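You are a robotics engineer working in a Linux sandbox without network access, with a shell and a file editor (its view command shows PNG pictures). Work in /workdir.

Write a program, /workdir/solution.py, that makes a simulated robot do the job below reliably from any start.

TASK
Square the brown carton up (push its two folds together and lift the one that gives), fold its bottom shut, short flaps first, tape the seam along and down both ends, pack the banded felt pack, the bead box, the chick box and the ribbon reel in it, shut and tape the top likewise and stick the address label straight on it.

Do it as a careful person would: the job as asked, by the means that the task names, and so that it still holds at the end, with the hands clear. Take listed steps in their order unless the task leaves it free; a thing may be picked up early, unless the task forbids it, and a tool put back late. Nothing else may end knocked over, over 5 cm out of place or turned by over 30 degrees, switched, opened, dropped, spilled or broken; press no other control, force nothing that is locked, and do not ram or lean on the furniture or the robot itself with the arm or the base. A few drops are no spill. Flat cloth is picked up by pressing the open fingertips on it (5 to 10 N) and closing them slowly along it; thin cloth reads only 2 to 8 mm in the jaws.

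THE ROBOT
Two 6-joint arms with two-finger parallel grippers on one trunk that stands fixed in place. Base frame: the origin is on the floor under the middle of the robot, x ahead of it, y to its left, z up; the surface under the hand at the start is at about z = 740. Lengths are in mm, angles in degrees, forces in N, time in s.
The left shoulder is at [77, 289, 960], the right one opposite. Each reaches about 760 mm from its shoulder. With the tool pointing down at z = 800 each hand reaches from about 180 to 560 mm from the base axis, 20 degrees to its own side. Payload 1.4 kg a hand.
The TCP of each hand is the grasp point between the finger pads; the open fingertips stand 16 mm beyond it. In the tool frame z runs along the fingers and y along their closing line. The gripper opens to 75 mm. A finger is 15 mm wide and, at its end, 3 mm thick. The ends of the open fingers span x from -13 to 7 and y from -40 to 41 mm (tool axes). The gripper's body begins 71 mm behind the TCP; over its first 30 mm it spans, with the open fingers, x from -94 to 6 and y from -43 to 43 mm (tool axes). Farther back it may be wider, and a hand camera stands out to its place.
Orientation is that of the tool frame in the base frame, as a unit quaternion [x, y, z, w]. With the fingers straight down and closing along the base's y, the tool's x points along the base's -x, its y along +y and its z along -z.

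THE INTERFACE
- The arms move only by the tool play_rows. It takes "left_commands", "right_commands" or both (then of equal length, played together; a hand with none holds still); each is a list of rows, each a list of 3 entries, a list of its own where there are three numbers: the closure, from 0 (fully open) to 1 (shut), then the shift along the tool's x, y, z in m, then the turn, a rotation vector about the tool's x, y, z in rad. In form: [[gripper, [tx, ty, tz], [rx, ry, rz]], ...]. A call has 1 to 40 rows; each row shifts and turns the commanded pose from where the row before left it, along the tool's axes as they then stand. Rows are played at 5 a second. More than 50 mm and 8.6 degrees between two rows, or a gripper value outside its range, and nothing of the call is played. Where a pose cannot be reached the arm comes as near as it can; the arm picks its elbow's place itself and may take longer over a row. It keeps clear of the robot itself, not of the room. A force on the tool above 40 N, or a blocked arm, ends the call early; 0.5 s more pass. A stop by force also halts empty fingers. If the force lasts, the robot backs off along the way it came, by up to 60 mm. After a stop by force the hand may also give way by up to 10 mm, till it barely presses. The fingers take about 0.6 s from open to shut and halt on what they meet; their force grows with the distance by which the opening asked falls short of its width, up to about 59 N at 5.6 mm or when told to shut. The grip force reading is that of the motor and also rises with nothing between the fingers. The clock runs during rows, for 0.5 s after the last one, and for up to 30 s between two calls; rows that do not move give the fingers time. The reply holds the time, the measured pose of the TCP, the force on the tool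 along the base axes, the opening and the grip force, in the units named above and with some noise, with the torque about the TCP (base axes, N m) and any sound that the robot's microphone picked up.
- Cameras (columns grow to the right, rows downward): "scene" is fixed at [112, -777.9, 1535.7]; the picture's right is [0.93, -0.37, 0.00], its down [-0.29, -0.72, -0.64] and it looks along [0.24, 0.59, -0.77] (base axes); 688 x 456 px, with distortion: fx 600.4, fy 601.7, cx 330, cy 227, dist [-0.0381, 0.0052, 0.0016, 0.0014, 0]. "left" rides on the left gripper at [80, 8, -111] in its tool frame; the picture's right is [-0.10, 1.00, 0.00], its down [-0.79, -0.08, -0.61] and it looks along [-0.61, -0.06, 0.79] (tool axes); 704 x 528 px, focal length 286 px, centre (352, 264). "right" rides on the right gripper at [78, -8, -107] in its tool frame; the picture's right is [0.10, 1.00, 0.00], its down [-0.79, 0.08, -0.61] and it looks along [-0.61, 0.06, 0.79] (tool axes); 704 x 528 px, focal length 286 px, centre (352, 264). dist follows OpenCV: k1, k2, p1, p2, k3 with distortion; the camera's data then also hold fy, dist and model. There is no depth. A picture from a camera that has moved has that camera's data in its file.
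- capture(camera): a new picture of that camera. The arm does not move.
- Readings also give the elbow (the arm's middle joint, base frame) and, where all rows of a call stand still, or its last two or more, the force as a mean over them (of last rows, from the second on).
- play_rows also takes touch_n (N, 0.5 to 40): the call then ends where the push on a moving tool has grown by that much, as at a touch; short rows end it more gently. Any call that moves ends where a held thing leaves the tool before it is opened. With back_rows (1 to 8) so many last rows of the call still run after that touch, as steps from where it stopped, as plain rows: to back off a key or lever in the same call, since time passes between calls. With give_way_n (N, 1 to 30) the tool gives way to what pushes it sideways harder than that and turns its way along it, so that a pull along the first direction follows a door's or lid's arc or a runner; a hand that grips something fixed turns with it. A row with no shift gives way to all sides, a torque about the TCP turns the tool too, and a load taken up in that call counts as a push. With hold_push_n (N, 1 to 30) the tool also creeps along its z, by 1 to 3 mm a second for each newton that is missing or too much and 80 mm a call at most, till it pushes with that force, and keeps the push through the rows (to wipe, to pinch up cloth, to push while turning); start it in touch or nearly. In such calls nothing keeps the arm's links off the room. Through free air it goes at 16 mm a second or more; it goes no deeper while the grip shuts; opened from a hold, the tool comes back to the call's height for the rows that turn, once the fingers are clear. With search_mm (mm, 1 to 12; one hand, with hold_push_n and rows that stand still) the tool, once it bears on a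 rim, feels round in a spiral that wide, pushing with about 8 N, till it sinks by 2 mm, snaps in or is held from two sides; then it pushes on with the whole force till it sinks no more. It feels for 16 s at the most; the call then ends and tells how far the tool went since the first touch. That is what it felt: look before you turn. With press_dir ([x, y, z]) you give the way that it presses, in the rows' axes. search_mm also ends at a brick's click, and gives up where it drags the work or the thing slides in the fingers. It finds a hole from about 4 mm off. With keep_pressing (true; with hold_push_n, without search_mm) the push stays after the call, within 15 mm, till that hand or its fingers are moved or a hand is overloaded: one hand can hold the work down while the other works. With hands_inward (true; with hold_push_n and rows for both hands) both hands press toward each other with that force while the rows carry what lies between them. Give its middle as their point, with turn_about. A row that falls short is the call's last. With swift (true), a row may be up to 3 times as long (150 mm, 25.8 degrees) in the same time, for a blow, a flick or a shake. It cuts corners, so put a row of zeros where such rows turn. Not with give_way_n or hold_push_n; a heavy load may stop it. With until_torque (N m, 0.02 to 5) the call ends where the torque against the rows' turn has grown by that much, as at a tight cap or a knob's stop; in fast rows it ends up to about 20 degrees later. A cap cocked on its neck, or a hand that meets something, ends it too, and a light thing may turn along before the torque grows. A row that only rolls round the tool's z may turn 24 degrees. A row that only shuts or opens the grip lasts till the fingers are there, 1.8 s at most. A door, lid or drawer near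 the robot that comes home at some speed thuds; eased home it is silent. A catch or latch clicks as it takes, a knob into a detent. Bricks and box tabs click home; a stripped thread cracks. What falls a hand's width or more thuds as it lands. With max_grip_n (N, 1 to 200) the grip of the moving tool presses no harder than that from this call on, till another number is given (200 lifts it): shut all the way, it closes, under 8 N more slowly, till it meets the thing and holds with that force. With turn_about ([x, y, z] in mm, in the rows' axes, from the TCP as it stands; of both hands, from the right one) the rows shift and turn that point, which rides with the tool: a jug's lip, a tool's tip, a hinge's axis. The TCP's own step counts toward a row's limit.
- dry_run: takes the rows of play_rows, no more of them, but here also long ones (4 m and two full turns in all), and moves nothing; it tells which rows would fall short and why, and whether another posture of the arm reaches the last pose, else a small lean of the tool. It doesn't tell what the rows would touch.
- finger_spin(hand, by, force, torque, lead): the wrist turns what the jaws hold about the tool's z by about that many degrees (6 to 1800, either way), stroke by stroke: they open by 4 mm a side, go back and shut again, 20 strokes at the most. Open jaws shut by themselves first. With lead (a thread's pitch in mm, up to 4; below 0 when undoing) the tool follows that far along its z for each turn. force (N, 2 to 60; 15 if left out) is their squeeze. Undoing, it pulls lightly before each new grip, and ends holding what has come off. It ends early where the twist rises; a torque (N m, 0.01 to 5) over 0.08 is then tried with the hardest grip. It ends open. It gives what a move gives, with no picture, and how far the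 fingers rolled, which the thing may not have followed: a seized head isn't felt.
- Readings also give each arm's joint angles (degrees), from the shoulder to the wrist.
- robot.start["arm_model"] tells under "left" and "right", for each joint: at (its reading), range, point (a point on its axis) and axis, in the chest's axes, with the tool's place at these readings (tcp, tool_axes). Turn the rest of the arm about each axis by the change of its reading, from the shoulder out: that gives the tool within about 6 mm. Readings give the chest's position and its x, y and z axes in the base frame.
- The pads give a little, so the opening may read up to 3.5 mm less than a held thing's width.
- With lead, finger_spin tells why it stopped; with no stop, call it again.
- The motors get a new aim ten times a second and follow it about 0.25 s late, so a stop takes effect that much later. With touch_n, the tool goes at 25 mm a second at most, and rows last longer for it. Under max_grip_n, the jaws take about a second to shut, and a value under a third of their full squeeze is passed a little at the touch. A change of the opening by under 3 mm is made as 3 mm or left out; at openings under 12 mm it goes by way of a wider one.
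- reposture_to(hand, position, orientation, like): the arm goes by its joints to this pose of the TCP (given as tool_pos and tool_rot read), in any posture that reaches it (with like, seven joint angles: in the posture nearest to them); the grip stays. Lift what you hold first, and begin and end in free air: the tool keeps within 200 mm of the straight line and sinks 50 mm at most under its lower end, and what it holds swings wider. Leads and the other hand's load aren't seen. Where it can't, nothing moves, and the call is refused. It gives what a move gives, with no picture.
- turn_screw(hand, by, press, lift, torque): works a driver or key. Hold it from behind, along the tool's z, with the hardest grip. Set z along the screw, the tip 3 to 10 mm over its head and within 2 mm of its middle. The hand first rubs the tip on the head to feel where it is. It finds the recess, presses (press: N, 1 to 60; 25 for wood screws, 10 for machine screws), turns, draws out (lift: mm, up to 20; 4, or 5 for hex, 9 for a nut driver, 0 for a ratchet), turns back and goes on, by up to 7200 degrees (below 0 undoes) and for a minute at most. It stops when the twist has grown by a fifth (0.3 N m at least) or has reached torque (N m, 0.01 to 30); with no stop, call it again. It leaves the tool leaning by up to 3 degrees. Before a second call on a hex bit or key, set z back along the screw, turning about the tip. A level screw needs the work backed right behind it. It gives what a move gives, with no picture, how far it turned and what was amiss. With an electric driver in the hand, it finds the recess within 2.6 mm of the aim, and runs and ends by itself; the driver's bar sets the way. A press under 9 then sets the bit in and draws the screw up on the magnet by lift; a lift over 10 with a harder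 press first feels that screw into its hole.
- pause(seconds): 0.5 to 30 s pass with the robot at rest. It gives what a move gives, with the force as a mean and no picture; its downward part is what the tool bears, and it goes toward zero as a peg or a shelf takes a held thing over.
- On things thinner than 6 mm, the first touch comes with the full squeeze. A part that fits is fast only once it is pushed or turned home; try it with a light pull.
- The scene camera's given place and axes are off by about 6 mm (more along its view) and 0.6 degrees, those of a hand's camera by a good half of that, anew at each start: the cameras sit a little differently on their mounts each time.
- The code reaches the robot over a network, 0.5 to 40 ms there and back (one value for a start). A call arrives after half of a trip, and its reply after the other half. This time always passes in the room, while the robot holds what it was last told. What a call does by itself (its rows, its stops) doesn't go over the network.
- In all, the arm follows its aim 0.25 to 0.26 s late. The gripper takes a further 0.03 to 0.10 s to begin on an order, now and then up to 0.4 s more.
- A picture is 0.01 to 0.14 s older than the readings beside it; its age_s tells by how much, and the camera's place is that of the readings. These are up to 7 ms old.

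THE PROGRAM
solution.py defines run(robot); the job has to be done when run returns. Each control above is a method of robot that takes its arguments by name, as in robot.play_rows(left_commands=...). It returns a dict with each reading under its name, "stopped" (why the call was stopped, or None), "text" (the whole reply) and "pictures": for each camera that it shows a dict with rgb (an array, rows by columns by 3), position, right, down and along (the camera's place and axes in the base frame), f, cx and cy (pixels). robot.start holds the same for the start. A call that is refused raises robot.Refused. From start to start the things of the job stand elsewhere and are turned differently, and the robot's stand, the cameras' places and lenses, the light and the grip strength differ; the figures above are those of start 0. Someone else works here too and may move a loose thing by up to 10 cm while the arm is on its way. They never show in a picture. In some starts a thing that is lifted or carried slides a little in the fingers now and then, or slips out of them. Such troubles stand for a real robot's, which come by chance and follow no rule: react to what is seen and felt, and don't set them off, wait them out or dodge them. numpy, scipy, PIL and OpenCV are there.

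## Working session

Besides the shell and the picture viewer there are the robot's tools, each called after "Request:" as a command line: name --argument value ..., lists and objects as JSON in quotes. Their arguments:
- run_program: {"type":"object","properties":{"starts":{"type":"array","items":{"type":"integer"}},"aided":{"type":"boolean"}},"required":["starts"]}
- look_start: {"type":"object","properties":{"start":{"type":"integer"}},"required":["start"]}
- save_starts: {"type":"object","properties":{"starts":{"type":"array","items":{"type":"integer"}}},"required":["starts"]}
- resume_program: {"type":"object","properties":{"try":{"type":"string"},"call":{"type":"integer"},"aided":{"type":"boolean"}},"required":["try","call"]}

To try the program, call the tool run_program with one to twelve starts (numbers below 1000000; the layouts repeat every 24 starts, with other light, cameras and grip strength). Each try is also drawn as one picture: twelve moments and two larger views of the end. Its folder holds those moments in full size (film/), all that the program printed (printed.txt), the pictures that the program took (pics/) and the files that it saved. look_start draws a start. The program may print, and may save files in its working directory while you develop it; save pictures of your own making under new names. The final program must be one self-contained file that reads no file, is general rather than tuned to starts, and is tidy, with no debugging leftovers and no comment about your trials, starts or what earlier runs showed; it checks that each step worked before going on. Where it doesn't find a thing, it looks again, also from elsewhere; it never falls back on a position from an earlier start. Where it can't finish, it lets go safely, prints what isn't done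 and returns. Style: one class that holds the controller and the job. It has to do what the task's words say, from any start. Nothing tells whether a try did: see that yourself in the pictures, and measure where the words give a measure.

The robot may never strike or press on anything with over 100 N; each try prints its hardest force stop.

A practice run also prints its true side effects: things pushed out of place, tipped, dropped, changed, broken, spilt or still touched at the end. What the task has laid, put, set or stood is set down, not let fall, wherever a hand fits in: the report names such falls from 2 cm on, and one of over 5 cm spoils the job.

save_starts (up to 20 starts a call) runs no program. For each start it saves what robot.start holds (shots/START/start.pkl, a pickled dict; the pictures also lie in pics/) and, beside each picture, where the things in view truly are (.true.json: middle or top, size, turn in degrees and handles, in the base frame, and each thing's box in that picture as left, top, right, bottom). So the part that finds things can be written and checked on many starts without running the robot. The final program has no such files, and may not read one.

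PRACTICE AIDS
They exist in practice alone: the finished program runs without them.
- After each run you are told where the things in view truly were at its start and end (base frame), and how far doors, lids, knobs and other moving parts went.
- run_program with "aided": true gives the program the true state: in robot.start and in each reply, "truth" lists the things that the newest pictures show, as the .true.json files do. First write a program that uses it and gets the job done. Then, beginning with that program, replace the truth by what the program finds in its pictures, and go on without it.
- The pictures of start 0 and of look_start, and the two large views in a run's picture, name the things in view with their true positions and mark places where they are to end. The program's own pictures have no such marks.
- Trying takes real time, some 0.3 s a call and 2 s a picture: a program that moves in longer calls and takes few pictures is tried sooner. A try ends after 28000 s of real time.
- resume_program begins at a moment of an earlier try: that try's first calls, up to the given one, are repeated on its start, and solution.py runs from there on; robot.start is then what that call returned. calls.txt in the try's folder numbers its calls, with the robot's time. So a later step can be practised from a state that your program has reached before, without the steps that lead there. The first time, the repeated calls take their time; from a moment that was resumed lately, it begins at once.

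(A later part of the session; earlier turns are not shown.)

```bash
cd /workdir; cat exp.py; echo ------; cat x.py; ls runs | tail -12; ls runs/039_start1 runs/041*
```

```text
from lib import *
def square(g,back=(90,),FMAX=18,tilt=24,snap=False):
    t=g.truth['brown carton']; c=A(*t['centre']); c[2]=740; e=rot(Z,t['yaw'])@X; n=np.cross(Z,e)
    k0=np.tan(np.radians(tilt)); sn=np.sin(np.radians(tilt))
    RL=frame(-Z+e*k0,-n); RR=frame(-Z-e*k0,-n)
    L=c-110*e; Rr=c+260*e
    wl,wr=4.0/sn-6,9.2/sn-6
    sl=np.sign(RL[:,1]@e); sr=-np.sign(RR[:,1]@e)
    PL=A(-3,sl*(wl/2+3),16); PR=A(-3,sr*(wr/2+3),16)   # foremost edges
    jgo(g,left=[at(L-12*e+Z*60,RL,PL,g=1-wl/75),at(L-12*e+Z*25,RL,PL)],right=[at(Rr+12*e+Z*60,RR,PR,g=1-wr/75),at(Rr+12*e+Z*25,RR,PR)],tag='above')
    g.move(left=at(L-12*e-Z*9,RL,PL),right=at(Rr+12*e-Z*2,RR,PR),mm=6,tag='table')
    z={'left':tip(g,'left',PL)[2]-740,'right':tip(g,'right',PR)[2]-740-8.7}; print(z)
    def pose(F,th,Fz=0):
        P=c+(110+150*np.cos(np.radians(th)))*e+Z*(150*np.sin(np.radians(th))+3.5); d=unit(P-L-3.5*Z)
        k=np.clip((th-20)/70,0,1.3)
        return (loaded('left',at(L+Z*z['left'],frame(-Z+e*(k0+.8*k)+.15*k*n,-n),PL),F*(d@e)*e-Z*3,PL),loaded('right',at(P+Z*z['right'],frame(-Z-e*k0+.45*k*n,-n),PR),-F*d+Fz*Z,PR))
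    def hold(seq,tag):
        w=[pose(*s) for s in seq]
        g.move(left=[a for a,b in w],right=[b for a,b in w],mm=8,deg=2.5,tag=tag)
        print('   tips',f1(tip(g,'left',PL)),f1(tip(g,'right',PR)),g.carton())
    hold([(0,2,-3),(3,2,-3),(6,2,-2)],'touch')
    if snap: g.snap('left','a0'); g.snap('right','a1')
    hold([(12,2),(FMAX,2,1),(FMAX,5,1),(FMAX,9,1)],'push')
    hold([(14,13,1),(9,20),(6,30),(4,45),(4,60)],'lift')
    g.mem.update(c=c,e=e,n=n)
    hold([(4,a) for a in(70,80,90,98,105)],'over')
    return c,e,n

from kin import *
def box_pose(g):
    "centre and axes (x long, y back->front wall, z bottom->top) from the truth"
    T=g.truth; th=[T[k]['now'] for k in('brown carton left wall','brown carton right wall') if k in T and k in g.fresh]; th=th[0] if th else 90
    ct,st=np.cos(np.radians(th)),np.sin(np.radians(th)); M=[];W=[]
    wall={'front':A(-75*ct,75*st+1.75,0),'back':A(75*ct,-75*st-1.75,0),'left':A(-110-1.75*st,-1.75*ct,0),'right':A(110+1.75*st,1.75*ct,0)}
    for k,p in wall.items():
        nm='brown carton' if k=='front' else 'brown carton %s wall'%k
        if nm in g.fresh: M.append(p); W.append(T[nm]['centre'])
        for end,s in(('top',1),('bottom',-1)):
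            nm='brown carton %s %s flap'%(k,end)
            if nm in g.fresh: M.append(p+Z*s*(48 if k in('front','back') else 44.9)); W.append(T[nm]['pivot'])
    M,W=np.array(M),np.array(W,float); r,res=Rot.align_vectors(W-W.mean(0),M-M.mean(0)); R=r.as_matrix()
    if res>4 or len(M)<4: print('   box_pose: n',len(M),'res %.1f'%res)
    return W.mean(0)-R@M.mean(0),R
def show(g,name=None,cam='scene'):
    g.snap(cam,name); c,B=box_pose(g); print('   BOX',f0(c),'x',f2(B[:,0]),'z',f2(B[:,2]),g.carton().split('|')[0].strip()); return c,B
def level(B):
    "nearest orientation that has one axis vertical"
    k=np.argmax(np.abs(B[2])); v=B[:,k]*np.sign(B[2,k]); return Rot.align_vectors([Z],[v])[0].as_matrix()@B
FINE=True
HALF=A(113.5,78.5,124)
def rest_height(B,half=HALF): return 740+np.abs(B[2])@half
def carry(g,c,B,hands,path,F=6,mm=10,deg=3,tag='carry',weight=.9,out=30):
    "hands: h->(contact point, inward normal (box frame), tool point, opening, [R per knot]); path: [(c,B)]"
    def way(h,k,f,back=0,fz=0,up=0):
        P,N,pt,w,Rs=hands[h]; ck,Bk=path[k]; return loaded(h,at(ck+Bk@(P-back*N)+up*Z,Rs[k],pt,g=1-w/75),f*Bk@N+fz*Z,pt)
    jgo(g,**{h:[way(h,0,0,out,up=90),way(h,0,0,out)] for h in hands},tag=tag+' near')
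    g.move(**{h:[way(h,0,0,4),way(h,0,1),way(h,0,F)] for h in hands},mm=6,deg=2,tag=tag+' squeeze')
    n=len(path)
    for ks in([[k] for k in range(0,n)] if FINE else (range(1,n//2+1),range(n//2+1,n))):
        g.move(**{h:[way(h,k,F,fz=weight/2*(k<n-1)) for k in ks] for h in hands},mm=mm,deg=deg,tag=tag)
        cb,Bb=box_pose(g); print('      tips in box',*[f0(Bb.T@(tip(g,h,hands[h][2])-cb)) for h in hands],g.carton().split('|')[0].strip(),end=''); print('      err',f0(cb-path[ks[-1]][0]),f0(np.degrees(Rot.from_matrix(Bb@path[ks[-1]][1].T).as_rotvec())))
    g.move(**{h:[way(h,n-1,F,fz=-.5),way(h,n-1,0,3),way(h,n-1,0,out)] for h in hands},mm=6,deg=2,tag=tag+' release')
def quarter(g,c,B,axis,sgn,P,c1,g0,g1,a0,camdir,w=60,tilt=40,pit=10,half0=HALF,half1=HALF,F=6,tag='q'):
    "axis: box-frame inward normal of the left hand's wall; P: point in the wall's plane"
    d=B@axis; t=np.linspace(0,1,11); path=[]
    for u in t:
        Bk=rot(d,sgn*90*u)@B; ck=c+(A(*c1[:2],0)-c*A(1,1,0))*u; ck[2]=rest_height(Bk)+(14*np.sin(np.pi*u)**.4 if 0<u<1 else 0)+(rest_height(Bk,half0)-rest_height(Bk))*(1-u)+(rest_height(Bk,half1)-rest_height(Bk))*u; path.append((ck,Bk))
    RL=[]
    for u,(ck,Bk) in zip(t,path):
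        x=rot(d,a0)@Bk@camdir; gam=np.radians(g0+(g1-g0)*u); RL.append(frame(d*np.cos(gam)+x*np.sin(gam),x))
    n=np.cross(Z,d); RR=frame(-Z-d*np.tan(np.radians(tilt))+n*np.tan(np.radians(pit)),-n); D=np.abs(axis)@HALF
    sr=-np.sign(RR[:,1]@d)
    carry(g,c,B,{'left':(P-axis*D,axis,A(-10,0,16),w,RL),'right':(P+axis*D,-axis,A(0,3*sr,16),0,[RR]*len(t))},path,F=F,tag=tag)
def flap_pt(c,out,D,hz,th,r,along=0):
    "point on the outer face of an upper flap; out: outward normal of its wall"
    t=np.radians(th); return c+out*D+Z*hz+r*(Z*np.cos(t)-out*np.sin(t))+2.5*(out*np.cos(t)+Z*np.sin(t))+along*np.cross(Z,out)
------
from dev import *
def gun_balls():
    b=[(0,0,w,12) for w in(-14,0,14)]+[(-102+39*cos(a),58+39*sin(a),w,14) for a in range(0,360,30) for w in(-12,12)]
    b+=[(u,32,0,16) for u in(-175,-210,-245,-280)]+[(u,v,-26,3) for u,v in((-25,0),(-55,3),(-90,5),(-125,12),(-160,15),(-25,25),(-160,70))]
    return np.array(b,float)
def true_gun(g):
    t=g.T['red tape gun']; G=turn(Z,t['yaw']); return A(*t['centre'])+G@A(141.5,-49.5,0),G
def reach(g,hand,p,R,point=(0,0,0),n=1):
    aim=p.copy()
    for i in range(n):
        aim=aim+p-g.pose(hand,None,point)[0]; g.play({hand:[g.solve(hand,aim,R,point)[0]]})
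def turn_gun(g,o,G,deg,ug=-235,beta=10):
    H=frame(A(sin(beta),0,-cos(beta)),-X); P=A(ug,32,-2); R=G@H; p=o+G@P; c=o+G@A(-102,58,0)
    q,m=g.solve('right',p+times([70,0],Z),R); print('margins',m)
    g.travel({'right':q[0]},{'right':48}); g.play({'right':q[1:]},mm=12); reach(g,'right',p,R)
    g.say('at gun',f1(g.pose('right')[0]-p),g.jaws('right',0))
    T=turn(Z,np.linspace(0,deg,6)); q,m=g.solve('right',c+apply(T,p-c)+times([4,6,6,6,6,0],Z),T@R); print('margins',m)
    g.play({'right':q},mm=12,deg=4); g.jaws('right',48)
    g.play({'right':[g.solve('right',c+T[-1]@(p-c)+70*Z,T[-1]@R)[0]]},mm=20)
    o2,G2=c+T[-1]@(o-c),T[-1]@G; t=true_gun(g); print('gun err',f1(t[0]-o2),f2(t[1][:,0]),f2(G2[:,0]),'red tape gun' in g.fresh); return t
def take_gun(g,o,G,beta=15,ug=-178):
    H=frame(A(sin(beta),0,-cos(beta)),X); P=A(ug,32,-7); R=G@H; p=o+G@P
    g.blocks['red tape gun']=(o+G@A(-141.5,49.5,0),G,A(154,62,29))
    q,m=g.solve('right',p+times([70,0],Z),R); print('gun margins',m)
    g.travel({'right':q[0]},{'right':44})
    g.play({'right':q[1:]},mm=12); reach(g,'right',p,R)
    g.say('at gun',f1(g.pose('right')[0]-p),g.jaws('right',0)); g.blocks.pop('red tape gun',None); o,G=true_gun(g)
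    p1,R1=g.pose('right'); g.mem['gun']=(R1.T@(o-p1),R1.T@G)   # gun frame in tool axes
    b=gun_balls(); g.load['right']=np.column_stack([g.mem['gun'][0]+b[:,:3]@g.mem['gun'][1].T,b[:,3]])
    g.play({'right':[g.solve('right',p+Z*h,R)[0] for h in(40,90)]},mm=12); gun_rep(g,'lifted')
def gun_rep(g,tag):
    o,H=g.mem['gun']; p,R=g.pose('right',None,o); t=g.T['red tape gun']; G=R@H
    d=G.T@(A(*t['centre'])-p)-A(-141.5,49.5,0); dh=G.T@(A(*t['handles'][0])-p)-A(-235,32,0)
    g.say(tag,'roller',f0(p),'u',f2(G[:,0]),'F',f1(g.push('right',o)),'w%.1f'%g.reading['right_grip_width'],'slip',f0(d) if 'red tape gun' in g.fresh else '?',f0(dh),g.flaps())
def gun_q(g,P,G,F=None):
    o,H=g.mem['gun']; q,m=g.solve('right',P,G@H.T,o)
    if np.min(m)<0: print('  !! gun IK',f0(m),f0(q))
    return q if F is None else g.loaded('right',q,F,o)
def gunG(D,tau):
    u=times(sin(tau),D)-times(cos(tau),Z); v=-times(cos(tau),D)-times(sin(tau),Z); return np.stack([u,v,np.cross(u,v)],-1)
def look(g,hand,target,dist=260,name=None,tilts=(0,20,40,55),azs=range(0,360,20),dirs=None):
    "aim the free part of the hand camera's view at the target"
    cam=A(80,0,-111); view=unit(A(-.12,0,1))
    tilt,az,roll=combinations(tilts,azs,range(0,360,20))
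    z=-times(cos(tilt),Z)+times(sin(tilt),heading(az)); R=frame(z,heading(roll)); P=target-dist*apply(R,view)
    o=g.options(hand,P,R,cam,g.opening[hand],[g.surroundings()],dislike=0 if dirs is None else 30*(1-apply(R,view)@unit(dirs)),touching=False,keep=300)
    b=g.best(hand,o,'look',g.angles(OTHER[hand])); g.travel({hand:b['q'][0]}); return g.snap(hand,name)
def gun_to(g,P,G,F=(0,0,0),n=2,mm=8,deg=3):
    "free-air move of the roller with correction of place and turn"
    o,H=g.mem['gun']; want=gun_q(g,P,G)
    for i in range(n):
        g.play({'right':[want+g.mem.setdefault('sag',np.zeros(6))]},mm=mm,deg=deg); g.mem['sag']=g.mem['sag']+(want-g.angles('right'))*(1 if i==0 else .7)
def gun_aim(g,P,G,F): return gun_q(g,P,G,F)+g.mem['sag']
def upright(c,B):
    "box frame with z up"
    B=B*(A(1,1,1) if B[2,2]>0 else A(1,-1,-1)); return c,frame(Z,B[:,0]*-np.sign(B[1,0]))   # x toward the right hand
SIDES={'right':(0,1),'left':(0,-1),'far':(1,1),'near':(1,-1)}
def hinge(box,name):
    c,B=box; k,s=SIDES[name]; out=s*B[:,k]
    return c+out*((HALF_LENGTH,HALF_WIDTH)[k]+CARD/2)+Z*(SHORT_CREASE,HALF_HEIGHT)[k],out,(HALF_WIDTH,HALF_LENGTH)[k]
def flap_point(box,name,deg,r,along=0,off=CARD/2):
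    h,out,_=hinge(box,name); d=times(cos(deg),Z)-times(sin(deg),out); nrm=times(cos(deg),out)+times(sin(deg),Z)
    return h+np.asarray(r,float)[...,None]*d+off*nrm+times(along,np.cross(Z,out))
def carton_blocks(box,angles):
    bl=[]
    for name in SIDES:
        h,out,half=hinge(box,name); foot=A(*h[:2],TABLE)
        bl.append(((h+foot)/2,frame(Z,out),A(CARD/2,half,(h[2]-TABLE)/2)))
        a=angles.get(name,0)
        if a is not None: bl.append((flap_point(box,name,a,FLAP/2,off=0),frame(cos(a)*Z-sin(a)*out,cos(a)*out+sin(a)*Z),A(CARD/2,half,FLAP/2)))
    return bl
TIP=A(-.5,0,16)
def stand_off(R,n,w=0): return times(np.abs(apply(np.swapaxes(R,-1,-2),n))@A(7.5,3+w/2,0),n)
def flap_normal(box,name,deg): return times(cos(deg),hinge(box,name)[1])+times(sin(deg),Z)
def fold_options(g,hand,box,name,pair,degs,rs,others,leans):
    h,out,_=hinge(box,name); side=np.cross(Z,out)
    t0,t1,lean,roll=combinations((15,30,45,60,75),(0,15,30,45),leans,range(0,360,15))
    share=np.clip(degs/degs.max(),0,1); tilt=t0+(t1-t0)*share
    z=times(cos(lean),-times(cos(tilt),Z)-times(sin(tilt),out))+times(sin(lean),side); R=frame(z,times(cos(roll),np.cross(Z,out) if 0 else np.cross(z,np.cross(side,z)))+times(sin(roll),np.cross(z,side)))
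    N=flap_normal(box,name,degs); P=flap_point(box,name,degs,rs)+stand_off(R,N)
    scenes=[g.surroundings()+carton_blocks(box,{**others,**{n:max(d,0) for n in pair}}) for d in degs]
    return g.options(hand,P,R,TIP,0,scenes,dislike=np.abs(lean)/40,keep=60),np.hstack([t0,t1,lean,roll])
def fold(g,box,names,degs,rs,F,others,leans,back,mock=False,fine=True):
    o={h:fold_options(g,h,box,names[h],names.values(),degs,rs,others,leans) for h in SIDE}
    b=g.best_pair(o['left'][0],o['right'][0],'fold')
    for h in SIDE: print(h,o[h][1][b[h]['index']],'score %.1f gap %.1f margin %.1f'%(b[h]['score'],b[h]['gap'],b[h]['margin']))
    g.travel({h:b[h]['q'][0] for h in SIDE},{h:0 for h in SIDE},g.surroundings()+carton_blocks(box,others))
    sag={h:b[h]['q'][0]-g.angles(h) for h in SIDE}; n=len(degs)
    for ks in ([[(k,F[k])] for k in range(1,n)] if fine else [[(k,F[k]) for k in range(1,n)]])+[[(k,0) for k in range(n-2,back-1,-1)]]:
        g.play({h:[g.loaded(h,b[h]['q'][k],-f*flap_normal(box,names[h],degs[k]),TIP)+.7*sag[h] for k,f in ks] for h in SIDE},mm=8); k=ks[-1][0]
        print(degs[k],*[f0(g.pose(h,None,TIP)[0]-g.pose(h,b[h]['q'][k],TIP)[0])+f1(g.push(h,TIP)) for h in SIDE],end=''); c,B=g.show()
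        if not mock and (np.linalg.norm(c-box[0])>25 or abs(B[:,0]@box[1][:,1])>.2): return False
    return True
def slide(g,box,goal,F=5,angles={}):
    (c0,B0),(c1,B1)=box,goal; a=arctan(B0[:,1]@B1[:,0],B0[:,0]@B1[:,0]); ss=A(0,0,.5,1,1); gap=A(25,0,0,0,25); o={}; NN={}
    boxes=[(c0+(c1-c0)*s,turn(Z,a*s)@B0) for s in ss]
    for h in SIDE:
        N=np.array([hinge(b,h)[1] for b in boxes]); side=np.cross(Z,N); tilt,lean,roll=combinations((30,45,60),range(-45,46,15),range(0,360,15))
        z=times(cos(lean),-times(cos(tilt),Z)-times(sin(tilt),N))+times(sin(lean),side); R=frame(z,times(cos(roll),np.cross(z,np.cross(side,z)))+times(sin(roll),np.cross(z,side)))
        P=np.array([b[0] for b in boxes])+times(113.5+gap,N)+stand_off(R,N); NN[h]=N
        o[h]=g.options(h,P,R,TIP,0,[g.surroundings()+carton_blocks(b,angles) for b in boxes])
    b=g.best_pair(o['left'],o['right'],'slide')
    for h in SIDE: print(h,'score %.1f gap %.1f margin %.1f'%(b[h]['score'],b[h]['gap'],b[h]['margin']))
    g.travel({h:b[h]['q'][0] for h in SIDE},{h:0 for h in SIDE},g.surroundings()+carton_blocks(box,angles))
    for ks in([(1,0),(1,F)],[(2,F),(3,F)],[(3,0),(4,0)]):
        g.play({h:[g.loaded(h,b[h]['q'][k],-f*NN[h][k],TIP) for k,f in ks] for h in SIDE},mm=8); g.show()
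034_start1
035_start1
036_start1
037_start1
038_start1
039_start1
040_start1
041_start1
042_start1
043_start1
044_start1
045_start1
runs/039_start1:
calls.txt
film
film.png
log.txt
pics
printed.txt
s0.pkl
s0.png
s1.pkl
s1.png
solution.py
state

runs/041_start1:
calls.txt
film
film.png
l0.pkl
l0.png
l9.pkl
l9.png
log.txt
pics
printed.txt
r0.pkl
r0.png
r9.pkl
r9.png
s0.pkl
s0.png
s9.pkl
s9.png
solution.py
state
```

View /workdir/start0/pics/000_scene.png

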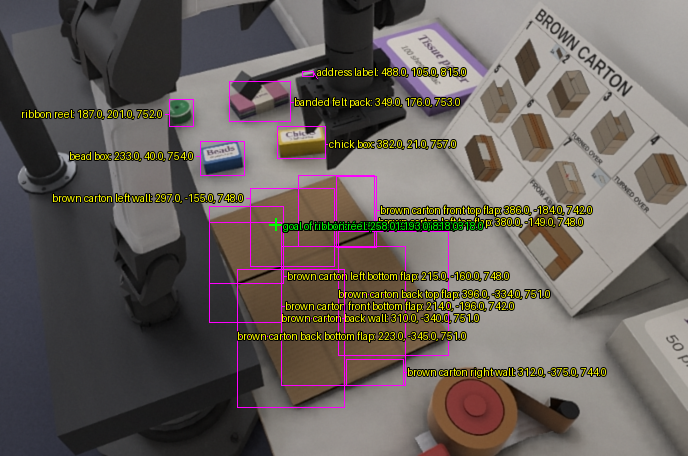

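```bash
cd /workdir; ls runs/004_start0/*.png runs/004_start0/pics | head -40; ls v; cat runs/041_start1/solution.py; cat runs/041_start1/log.txt; cat runs/039_start1/solution.py
```

```text
runs/004_start0/b0.png
runs/004_start0/c0.png
runs/004_start0/c1.png
runs/004_start0/c2.png
runs/004_start0/film.png
runs/004_start0/g0.png
runs/004_start0/g1.png
runs/004_start0/g2.png
runs/004_start0/g3.png
runs/004_start0/g4.png
runs/004_start0/g5.png
runs/004_start0/g6.png
runs/004_start0/l0.png
runs/004_start0/l1.png

runs/004_start0/pics:
000_left.json
000_left.png
000_right.json
000_right.png
000_scene.json
000_scene.png
004_right.json
004_right.png
006_right.json
006_right.png
009_right.json
009_right.png
011_right.json
011_right.png
014_right.json
014_right.png
016_right.json
016_right.png
019_right.json
019_right.png
021_right.json
021_right.png
024_right.json
024_right.png
a.png
b.png
board.png
g.png
lay.png
lf.png
scenes0.png
scenes1.png
scenes2.png
scenes3.png
t.png
import sys; sys.path.insert(0,'/workdir')
from x import *
@guarded
def run(robot):
    g=Dev(robot,CAL1,at=(39,49) if robot else 1); g.true_things()
    box=upright(*g.show()) if robot else (A(427,-105,864),frame(Z,A(.06,-1,0)))
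    degs=A(-25,-5,10,20,30,45,60,75,90,110); rs=A(62,62,62,62,62,62,60,60,58,58); F=A(0,0,3,4,4,4,4,4,4,4)
    o={h:short_options(g,h,box,degs,rs,{}) for h in SIDE}
    for h in SIDE:
        for b in o[h][0][:2]: print(h,o[h][1][b['index']],'score %.1f gap %.1f margin %.1f'%(b['score'],b['gap'],b['margin']))
    b=g.best_pair(o['left'][0],o['right'][0],'fold')
    g.travel({h:b[h]['q'][0] for h in SIDE},{h:0 for h in SIDE},g.surroundings()+carton_blocks(box,{}))
    sag={h:b[h]['q'][0]-g.angles(h) for h in SIDE}
    for k,f in [(k,F[k]) for k in range(1,10)]+[(8,0),(7,0),(6,0),(5,0),(3,0)]:
        g.play({h:[g.loaded(h,b[h]['q'][k],-f*flap_normal(box,h,degs[k]),TIP)+.7*sag[h]] for h in SIDE},mm=8); print(degs[k],*[f0(g.pose(h,None,TIP)[0]-g.pose(h,b[h]['q'][k],TIP)[0])+f1(g.push(h,TIP)) for h in SIDE],end=''); c,B=g.show()
        if k in(9,): g.snap('scene','s%d'%k); g.snap('left','l%d'%k); g.snap('right','r%d'%k)
        if robot and (np.linalg.norm(c-box[0])>25 or abs(B[0,0]-.06)>.2): break
    g.show('s0'); g.snap('left','l0'); g.snap('right','r0')
 49  91.6 BOX [427 -105 864] x [0.06 -1.00 -0.00] z [0.00 0.00 -1.00] rw:85
left [60. 35.  0. 90.] score 26.5 gap 25.0 margin 34.3
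left [75. 35.  0. 90.] score 26.1 gap 25.0 margin 20.8
right [ 45.  35.  10. 120.] score 23.5 gap 20.4 margin 9.3
right [ 45.  20.  10. 120.] score 23.4 gap 19.7 margin 9.3
-5.0 [-2 2 4][0.8 -2.6 -2.5] [-1 -1 -2][0.5 0.5 0.4] 51  95.8 BOX [427 -105 864] x [0.06 -1.00 -0.00] z [0.00 0.00 -1.00] rw:85
10.0 [0 -3 3][0.2 -3.1 -2.1] [-5 5 -0][0.2 2.0 -0.1] 52  97.1 BOX [428 -102 864] x [0.07 -1.00 0.00] z [0.00 -0.00 -1.00] lbf:10 rbf:9 rw:83
20.0 [-1 -1 3][0.6 -4.6 -3.1] [-6 1 -1][0.3 3.7 -1.0] 53  98.0 BOX [429 -101 864] x [0.07 -1.00 -0.00] z [0.00 0.00 -1.00] lbf:18 rbf:16 rw:83
30.0 [-2 -1 3][0.9 -4.7 -3.9] [-6 -2 -2][0.4 4.1 -1.6] 54  98.9 BOX [429 -101 864] x [0.07 -1.00 -0.00] z [0.00 0.00 -1.00] fbf:-1 lbf:28 rbf:24 rw:83
45.0 [-3 -1 5][1.3 -4.6 -5.3] [-4 -2 -1][0.6 3.8 -2.9] 55 100.1 BOX [429 -101 864] x [0.07 -1.00 -0.00] z [0.00 0.00 -1.00] bbf:-3 fbf:-3 lbf:39 rbf:39 rw:83
60.0 [-2 -1 9][1.2 -4.0 -7.0] [-2 -3 4][0.7 3.5 -5.2] 56 101.2 BOX [431 -101 864] x [0.06 -1.00 -0.00] z [0.00 0.00 -1.00] bbf:-4 fbf:-4 lbf:48 rbf:50 rw:83
75.0 [1 -1 12][0.9 -3.2 -8.0] [-2 -4 9][1.6 4.0 -7.8] 57 102.2 BOX [432 -101 864] x [0.06 -1.00 -0.00] z [-0.00 -0.00 -1.00] bbf:-4 fbf:-4 lbf:59 rbf:60 rw:85
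90.0 [4 -4 10][0.2 -0.9 -6.9] [-3 0 9][1.3 1.8 -7.2] 58 103.1 BOX [432 -100 864] x [0.04 -1.00 -0.00] z [0.00 0.00 -1.00] bbf:-2 fbf:-2 lbf:74 rbf:77 rw:87
110.0 [4 -2 3][-0.2 0.9 -5.2] [-2 -3 2][0.6 -0.2 -4.9] 59 104.2 BOX [432 -100 864] x [0.04 -1.00 -0.00] z [0.00 0.00 -1.00] bbf:-2 fbf:-2 lbf:99 rbf:107 rw:88
90.0 [4 -3 6][0.1 -1.3 -2.2] [-3 2 1][0.1 0.3 0.1] 63 106.0 BOX [432 -100 864] x [0.04 -1.00 -0.00] z [0.00 0.00 -1.00] bbf:-2 fbf:-2 lbf:79 rbf:87 rw:87
75.0 [4 0 3][-0.2 -1.2 -1.6] [-2 -0 -2][-0.2 0.2 0.9] 64 106.9 BOX [432 -100 864] x [0.04 -1.00 -0.00] z [0.00 0.00 -1.00] bbf:-2 fbf:-2 lbf:68 rbf:74 rw:87
60.0 [3 -0 1][-0.2 -0.9 -1.0] [-3 1 -4][-0.2 -0.2 1.7] 65 107.8 BOX [432 -100 864] x [0.04 -1.00 0.00] z [0.00 -0.00 -1.00] bbf:-2 fbf:-2 lbf:57 rbf:61 rw:87
45.0 [2 -1 0][0.1 -1.1 -0.9] [-3 0 -4][-0.1 -0.1 1.5] 66 108.7 BOX [432 -100 864] x [0.04 -1.00 0.00] z [0.00 -0.00 -1.00] bbf:-2 fbf:-2 lbf:50 rbf:55 rw:87
20.0 [1 -0 -0][0.2 -1.2 -0.9] [-2 1 -0][-0.1 0.4 0.5] 67 110.1 BOX [432 -100 864] x [0.04 -1.00 0.00] z [0.00 -0.00 -1.00] bbf:-2 fbf:-2 lbf:50 rbf:55 rw:87
 68 110.1 BOX [432 -100 864] x [0.04 -1.00 0.00] z [0.00 -0.00 -1.00] bbf:-2 btf:1 fbf:-2 lbf:50 rbf:55 rw:87
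import sys; sys.path.insert(0,'/workdir')
from x import *
@guarded
def run(robot):
    g=Dev(robot,CAL1,at=(33,48) if robot else 1); g.true_things()
    box=upright(*g.show('s0')) if robot else (A(427,-105,864),frame(Z,A(.06,-1,0)))
    degs=A(-15,0,20,45,70,90,110,130); rs=A(60,60,60,58,55,55,55,55)
    o={h:short_options(g,h,box,degs,rs,{}) for h in SIDE}
    for h in SIDE:
        for b in o[h][0][:3]: print(h,o[h][1][b['index']],'score %.1f gap %.1f margin %.1f'%(b['score'],b['gap'],b['margin']))
    b=g.best_pair(o['left'][0],o['right'][0],'fold')
    g.travel({h:b[h]['q'][0] for h in SIDE},{h:0 for h in SIDE},g.surroundings()+carton_blocks(box,{}))
    for ks in([1,2,3],[4,5],[4,3,2],[3,4,5,6],[5,4,3],[4,5,6,7],[6,5,4,3,2]):
        g.play({h:b[h]['q'][ks] for h in SIDE},mm=8); print(degs[ks[-1]],[f0(g.pose(h,None,TIP)[0]-g.pose(h,b[h]['q'][ks[-1]],TIP)[0]) for h in SIDE]); g.show()
    g.show('s1')
```

```bash
cd /workdir; python3 -c "
import json,glob
for j in glob.glob('shots/1/pics/*scene*.true.json'):
    d=json.load(open(j))
    for k,v in d.items():
        if k!='things': print(k,v)
    for t in d['things']:
        print({k:v for k,v in t.items() if k!='box'})
"; cat runs/041_start1/printed.txt
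```

```text
time_s 0.0
{'name': 'brown carton', 'centre': [433.0, -105.0, 742.0], 'size': [220.0, 96.0, 4.0], 'yaw': -90.0, 'tilt': 0, 'foot_top_z': [740.0, 743.0]}
{'name': 'banded felt pack', 'centre': [288.0, 242.0, 753.0], 'size': [111.0, 53.0, 26.0], 'yaw': 80.0, 'tilt': 0, 'foot_top_z': [740.0, 766.0]}
{'name': 'brown carton inside', 'top': [391.0, -105.0, 818.0], 'size': [208.0, 138.0], 'yaw': -90.0}
{'name': 'bead box', 'centre': [372.0, 131.0, 754.0], 'size': [70.0, 45.0, 28.0], 'yaw': 160.0, 'tilt': 0, 'foot_top_z': [740.0, 768.0]}
{'name': 'chick box', 'centre': [629.0, 25.0, 757.0], 'size': [85.0, 40.0, 35.0], 'yaw': 136.0, 'tilt': 0, 'foot_top_z': [740.0, 775.0]}
{'name': 'ribbon reel', 'centre': [415.0, 279.0, 752.0], 'size': [54.0, 54.0, 24.0], 'yaw': 103.0, 'tilt': 0, 'foot_top_z': [740.0, 764.0]}
{'name': 'address label', 'centre': [588.0, 155.0, 815.0], 'size': [76.0, 114.0, 0.0], 'yaw': -90.0, 'tilt': 0, 'foot_top_z': [814.0, 816.0]}
{'name': 'brown carton left bottom flap', 'centre': [351.0, -70.0, 748.0], 'handles': [[321.0, -94.0, 749.0]], 'moves': 'turns', 'axis': [0.0, -1.0, 0.03], 'pivot': [389.0, -70.0, 748.0], 'now': 0.0, 'shut_open': [90.0, 0.0]}
{'name': 'brown carton front bottom flap', 'centre': [347.0, -105.0, 742.0], 'handles': [[317.0, -69.0, 742.0]], 'moves': 'turns', 'axis': [0.0, 1.0, 0.0], 'pivot': [385.0, -105.0, 742.0], 'now': 0.0, 'shut_open': [90.0, 0.0]}
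{'name': 'brown carton left wall', 'centre': [433.0, -70.0, 748.0], 'moves': 'turns', 'axis': [-1.0, 0.0, 0.0], 'pivot': [433.0, -145.0, 749.0], 'now': 2.0, 'shut_open': [90.0, 0.0]}
{'name': 'brown carton back bottom flap', 'centre': [347.0, -255.0, 751.0], 'handles': [[317.0, -291.0, 751.0]], 'moves': 'turns', 'axis': [0.0, -1.0, 0.0], 'pivot': [385.0, -255.0, 751.0], 'now': 0.0, 'shut_open': [90.0, 0.0]}
{'name': 'brown carton back wall', 'centre': [433.0, -255.0, 751.0], 'moves': 'turns', 'axis': [-1.0, 0.0, 0.0], 'pivot': [433.0, -365.0, 749.0], 'now': 178.0, 'shut_open': [90.0, 0.0]}
{'name': 'brown carton right bottom flap', 'centre': [351.0, -290.0, 744.0], 'handles': [[321.0, -266.0, 744.0]], 'moves': 'turns', 'axis': [0.0, 1.0, -0.03], 'pivot': [389.0, -290.0, 744.0], 'now': -0.0, 'shut_open': [90.0, 0.0]}
{'name': 'brown carton left top flap', 'centre': [515.0, -70.0, 748.0], 'handles': [[545.0, -70.0, 748.0]], 'moves': 'turns', 'axis': [0.0, 1.0, -0.03], 'pivot': [477.0, -70.0, 748.0], 'now': 0.0, 'shut_open': [90.0, 0.0]}
{'name': 'brown carton front top flap', 'centre': [519.0, -105.0, 742.0], 'handles': [[549.0, -105.0, 742.0]], 'moves': 'turns', 'axis': [0.0, -1.0, 0.0], 'pivot': [481.0, -105.0, 742.0], 'now': 0.0, 'shut_open': [90.0, 0.0]}
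{'name': 'brown carton right wall', 'centre': [433.0, -290.0, 744.0], 'moves': 'turns', 'axis': [-1.0, 0.0, 0.0], 'pivot': [433.0, -215.0, 743.0], 'now': 2.0, 'shut_open': [90.0, 0.0]}
```

```bash
cd /workdir; python3 tile.py t 2 1.0 runs/004_start0/b0.png runs/004_start0/g0.png runs/004_start0/g2.png runs/004_start0/g4.png
```

```text
(no output)
```

View /workdir/v/t.png

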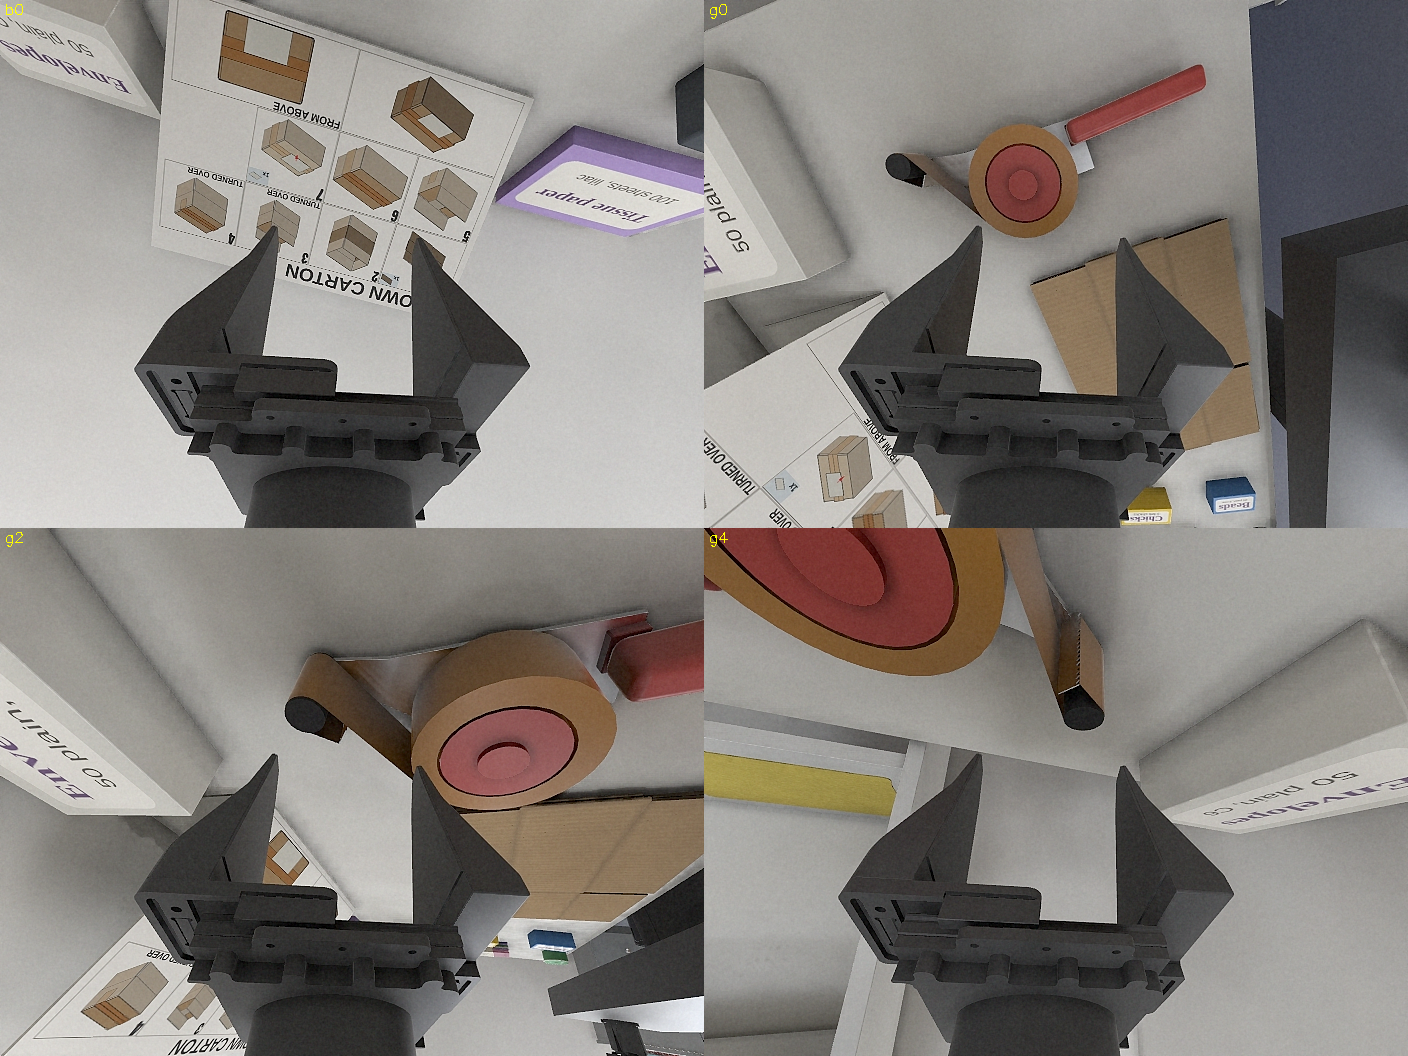

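View /workdir/v/lay.png

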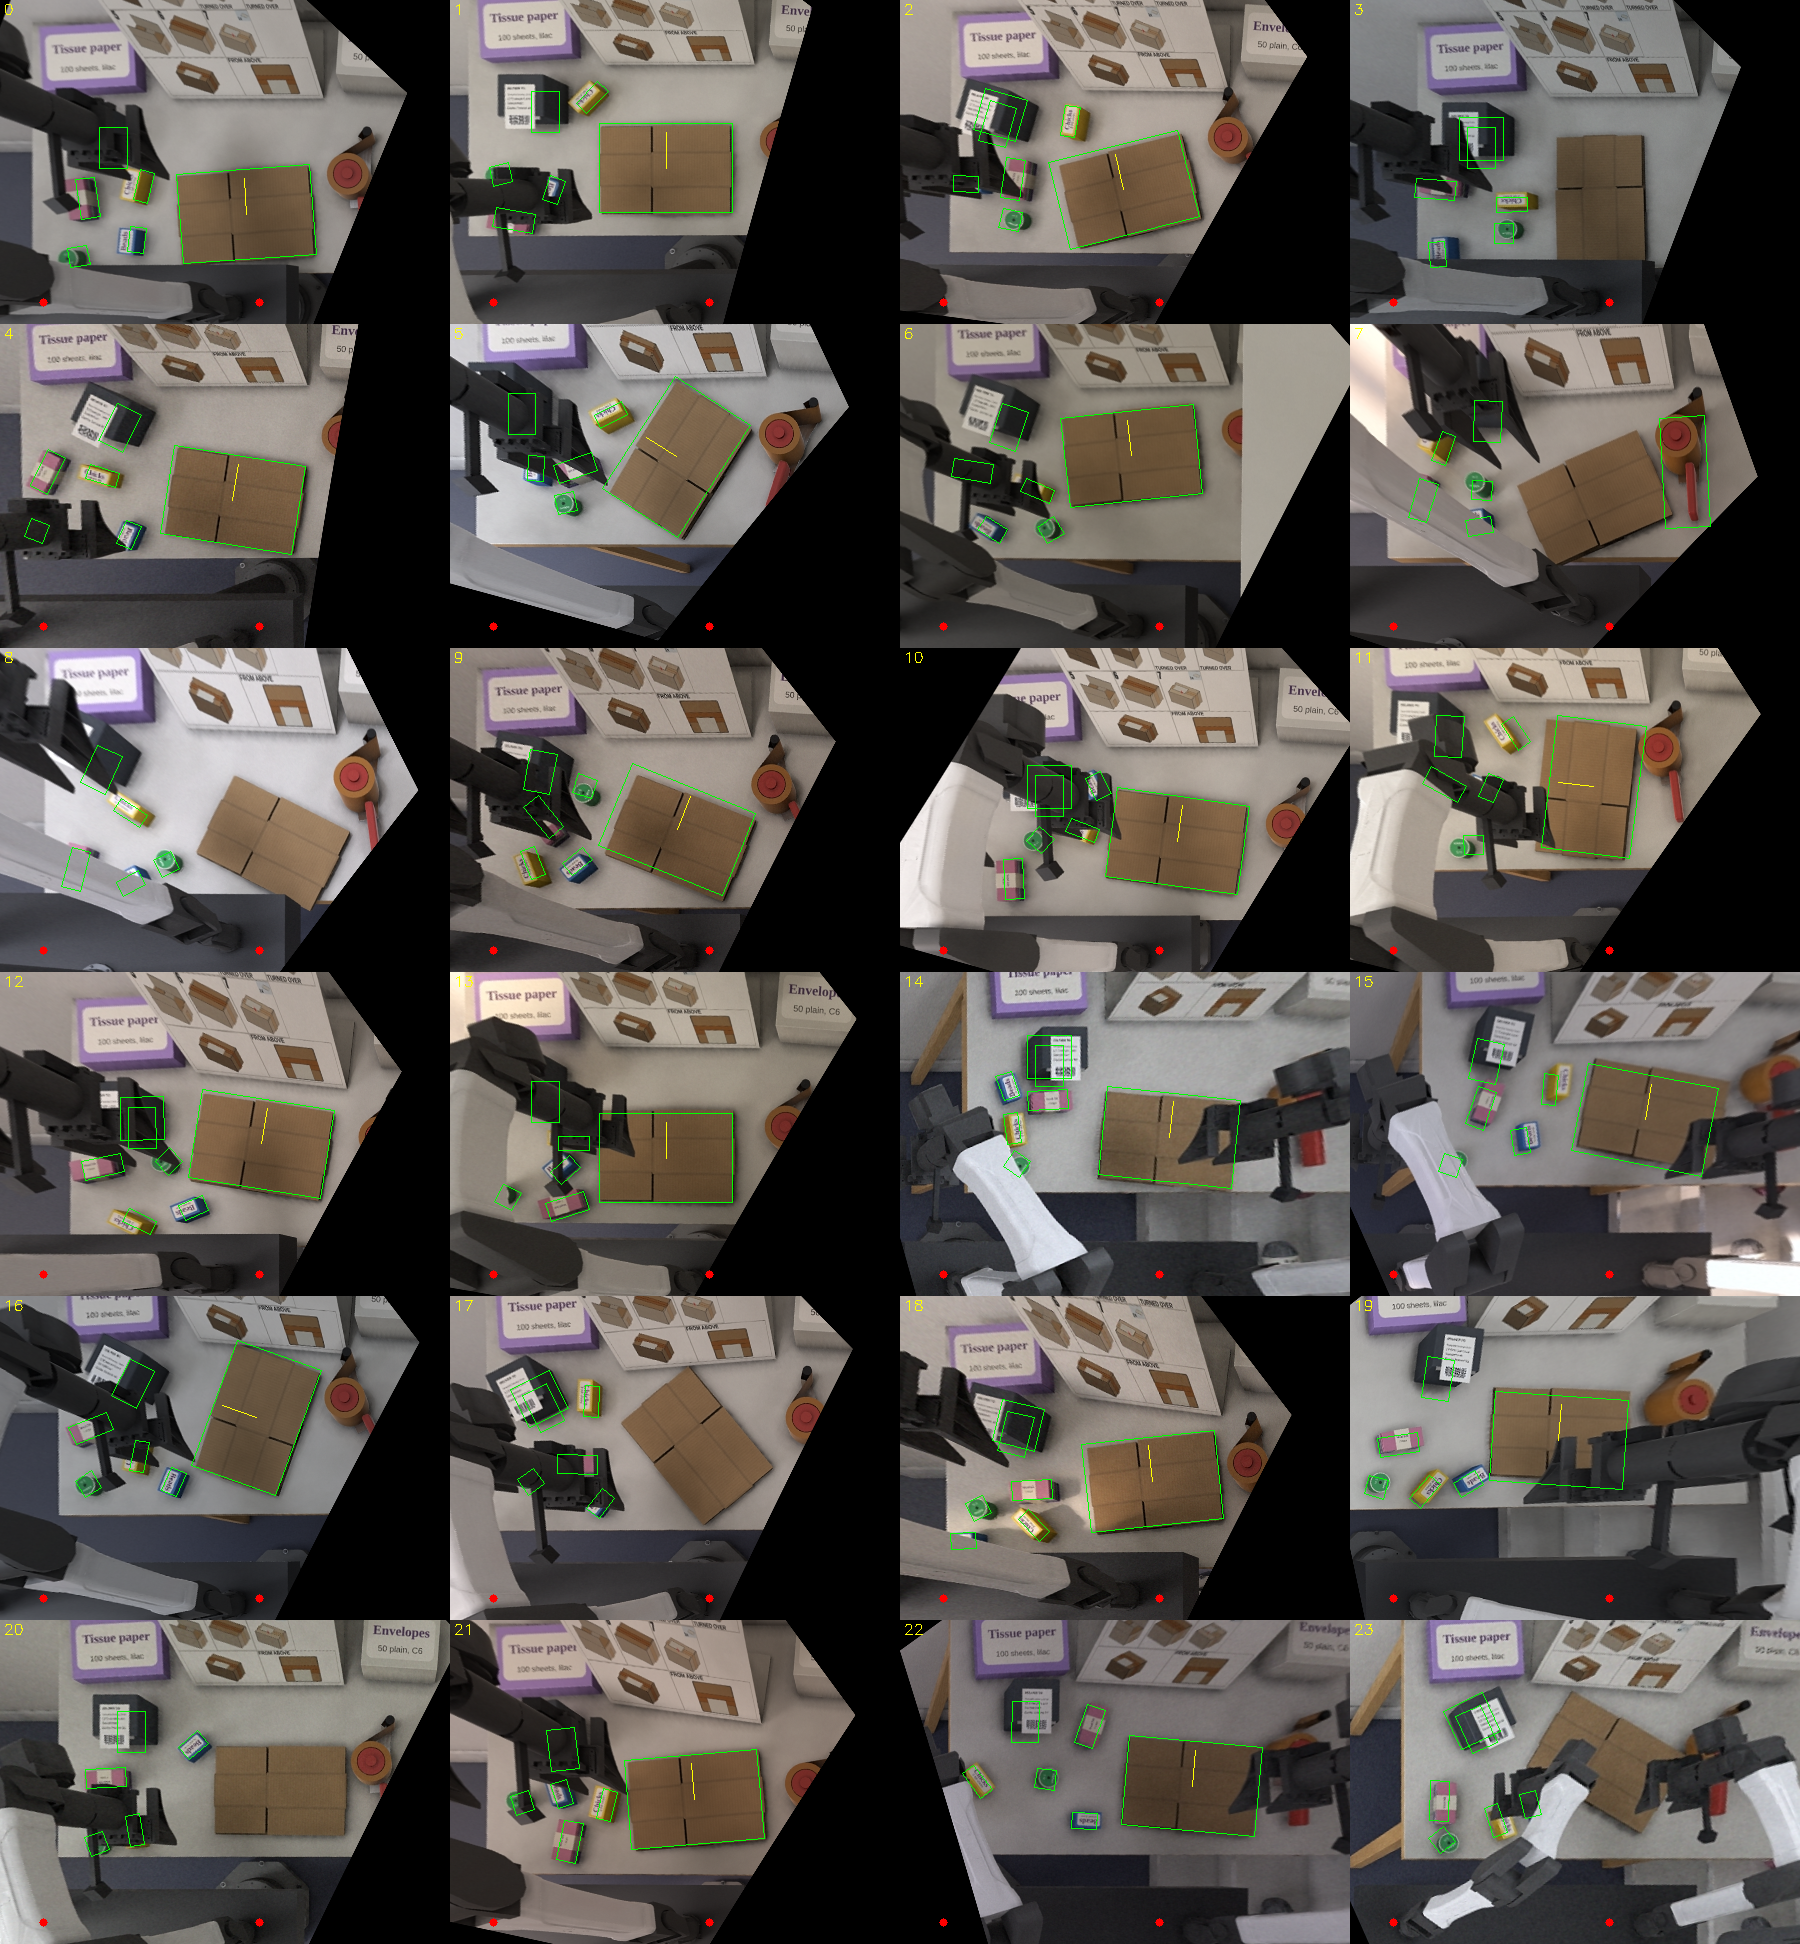

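```bash
cd /workdir; cat runs/023_start1/solution.py; cut -c1-220 runs/023_start1/log.txt; echo; cat runs/033_start1/solution.py; cut -c1-200 runs/033_start1/log.txt | head -40
```

```text
import sys; sys.path.insert(0,'/workdir')
from lib import *
from exp import *
def run(robot):
    g=Rig(robot,CAL1); c,e,n=[g.mem[k] for k in 'cen']
    RR=g.pose('right')[1]; PR=A(-3,0,16)
    def P(th,r=150): return c+(110+r*np.cos(np.radians(th)))*e+Z*(r*np.sin(np.radians(th))+5)
    jgo(g,left=[(g.cmd['left'][0]+A(0,60,60),g.cmd['left'][1]),(A(330,250,930),down(-30,20))],tag='clear')
    p0=g.cmd['right'][0]; d=p0-P(108)
    g.go('right',*[(P(a)+d-Z*3,RR) for a in np.arange(112,137,4)],mm=12,tag='push')
    show(g,'p'); robot.pause(seconds=2)
    g.go('right',*[(P(a,150+max(0,125-a)*1.2)+d,RR) for a in np.arange(130,89,-5)],mm=20,tag='back')
    show(g)
    g.by('right',A(-50,-150,30)); show(g); robot.pause(seconds=10); show(g,'A')
state 19.1_434.8_-184.5 19.1_435.1_-184.3.pk
  22.4 clear L p[335 247 930] e[5.1 -2.8 -0.4] 0.3° F[2 0 1] w4.1 
  24.3 push R p[423 -121 862] e[10.4 -1.1 13.9] 2.7° F[0 -2 3] w17.0 
   BOX [430 -47 796] x [0.02 -1.00 0.00] z [1.00 0.02 -0.00] lw:135 rw:135
  29.2 back R p[414 -228 936] e[1.1 -0.1 -3.3] 0.6° F[-1 0 -0] w17.0 
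   BOX [432 -106 818] x [0.02 -1.00 0.00] z [1.00 0.02 -0.00] lw:86 rw:86
  30.9  R p[363 -377 969] e[0.2 0.7 -0.5] 0.5° F[-2 2 -1] w17.0 
   BOX [432 -106 818] x [0.02 -1.00 -0.00] z [1.00 0.02 -0.00] lw:85 rw:85
   BOX [432 -106 818] x [0.02 -1.00 -0.00] z [1.00 0.02 -0.00] lw:85 rw:85

import sys; sys.path.insert(0,'/workdir')
from lib import *
from exp import *
def run(robot):
    g=Rig(robot,CAL1)
    c=A(431.7,-106.3,818.5); d=unit(A(.02,-1,0)); n=np.cross(Z,d)
    RR=frame(-Z-d*np.tan(np.radians(40))+n*np.tan(np.radians(10)),-n); sr=-np.sign(RR[:,1]@d)
    PT={'left':A(-10,0,16),'right':A(0,3*sr,16)}
    def way(h,f,back=0,up=0,a=0,gam=30):
        x=rot(d,-30-a)@n; gam=np.radians(gam); RL=frame(d*np.cos(gam)+x*np.sin(gam),x)
        N,w,R=(d,60,RL) if h=='left' else (-d,0,RR)
        return loaded(h,at(c-(112+back)*N+up*Z,R,PT[h],g=1-w/75),f*N+Z*.45*(up>0),PT[h])
    def rep(tag):
        cb,Bb=box_pose(g); print('      ',tag,'tips in box',*[f1(Bb.T@(tip(g,h,PT[h]+A(0,s,0))-cb)) for h,s in(('left',-31),('left',31),('right',0))],g.carton().split('|')[0].strip(),f0(cb),f2(Bb[:,0]),f2(Bb[:,2]),f1(push(g,'left')),f1(push(g,'right')))
    g.verbose=False; F=8; rep('0')
    for a in (50,70,90):
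        g.move(**{h:[way(h,F,0,85,b,15) for b in(a-10,a)] for h in PT},mm=8,deg=3); rep('a%d'%a)
    for up in(52,42):
        g.move(**{h:[way(h,F,0,up,90,15)] for h in PT},mm=6,deg=2); rep('up%d'%up)
    g.move(**{h:[way(h,0,3,44,90,15),way(h,0,30,44,90,15)] for h in PT},mm=6,deg=2); rep('off')
    jgo(g,left=[(g.cmd['left'][0]+A(-20,70,60),g.cmd['left'][1])],right=[(g.cmd['right'][0]+A(0,-100,40),g.cmd['right'][1])])
    show(g,'B')
state 78.3_430.8_-226.1 78.3_430.9_-225.9.pk
       0 tips in box [-109.7 22.8 -14.2] [-106.3 -31.2 16.0] [111.3 -2.3 -4.0] lw:86 rw:86 [428 -104 896] [0.07 -1.00 0.01] [0.85 0.05 -0.52] [0.1 -7.0 0.7] [-0.4 6.4 1.3]
       a50 tips in box [-109.4 23.0 -12.7] [-106.6 -31.0 17.7] [111.1 -3.4 -6.1] lw:86 rw:86 [427 -104 900] [0.06 -1.00 -0.04] [0.63 0.07 -0.77] [0.6 -8.0 0.0] [-0.4 6.4 1.3]
       a70 tips in box [-110.4 22.2 -10.7] [-106.3 -31.7 19.7] [110.8 -3.5 -8.3] lw:85 rw:85 [426 -104 901] [0.06 -1.00 -0.07] [0.33 0.09 -0.94] [0.7 -7.9 -0.1] [-0.4 6.5 1.3]
       a90 tips in box [-110.4 21.0 -9.8] [-105.3 -32.8 20.5] [110.6 -2.7 -10.1] lw:84 rw:84 [425 -104 903] [0.05 -0.99 -0.10] [-0.01 0.10 -1.00] [0.2 -7.5 -0.0] [-0.3 6.6 1.2]
       up52 tips in box [-110.3 21.7 -9.4] [-105.3 -32.1 21.0] [110.7 -2.8 -9.9] lw:84 rw:84 [428 -105 873] [0.06 -1.00 -0.07] [-0.02 0.07 -1.00] [0.2 -7.1 -0.0] [-0.7 7.7 -0.3]
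       up42 tips in box [-110.0 21.5 -9.5] [-106.2 -32.4 21.0] [110.7 -2.8 -8.2] lw:86 rw:86 [429 -105 870] [0.04 -1.00 -0.06] [0.00 0.06 -1.00] [-0.3 -7.8 -1.0] [0.2 9.3 -2.5]
       off tips in box [-139.3 17.5 -15.9] [-137.2 -36.2 15.0] [140.4 2.0 -1.6] lw:85 rw:85 [427 -105 864] [0.06 -1.00 0.00] [0.00 0.00 -1.00] [-0.5 1.0 0.5] [-0.3 -0.3 0.2]
   BOX [427 -105 864] x [0.06 -1.00 -0.00] z [0.00 0.00 -1.00] lw:85 rw:85
```

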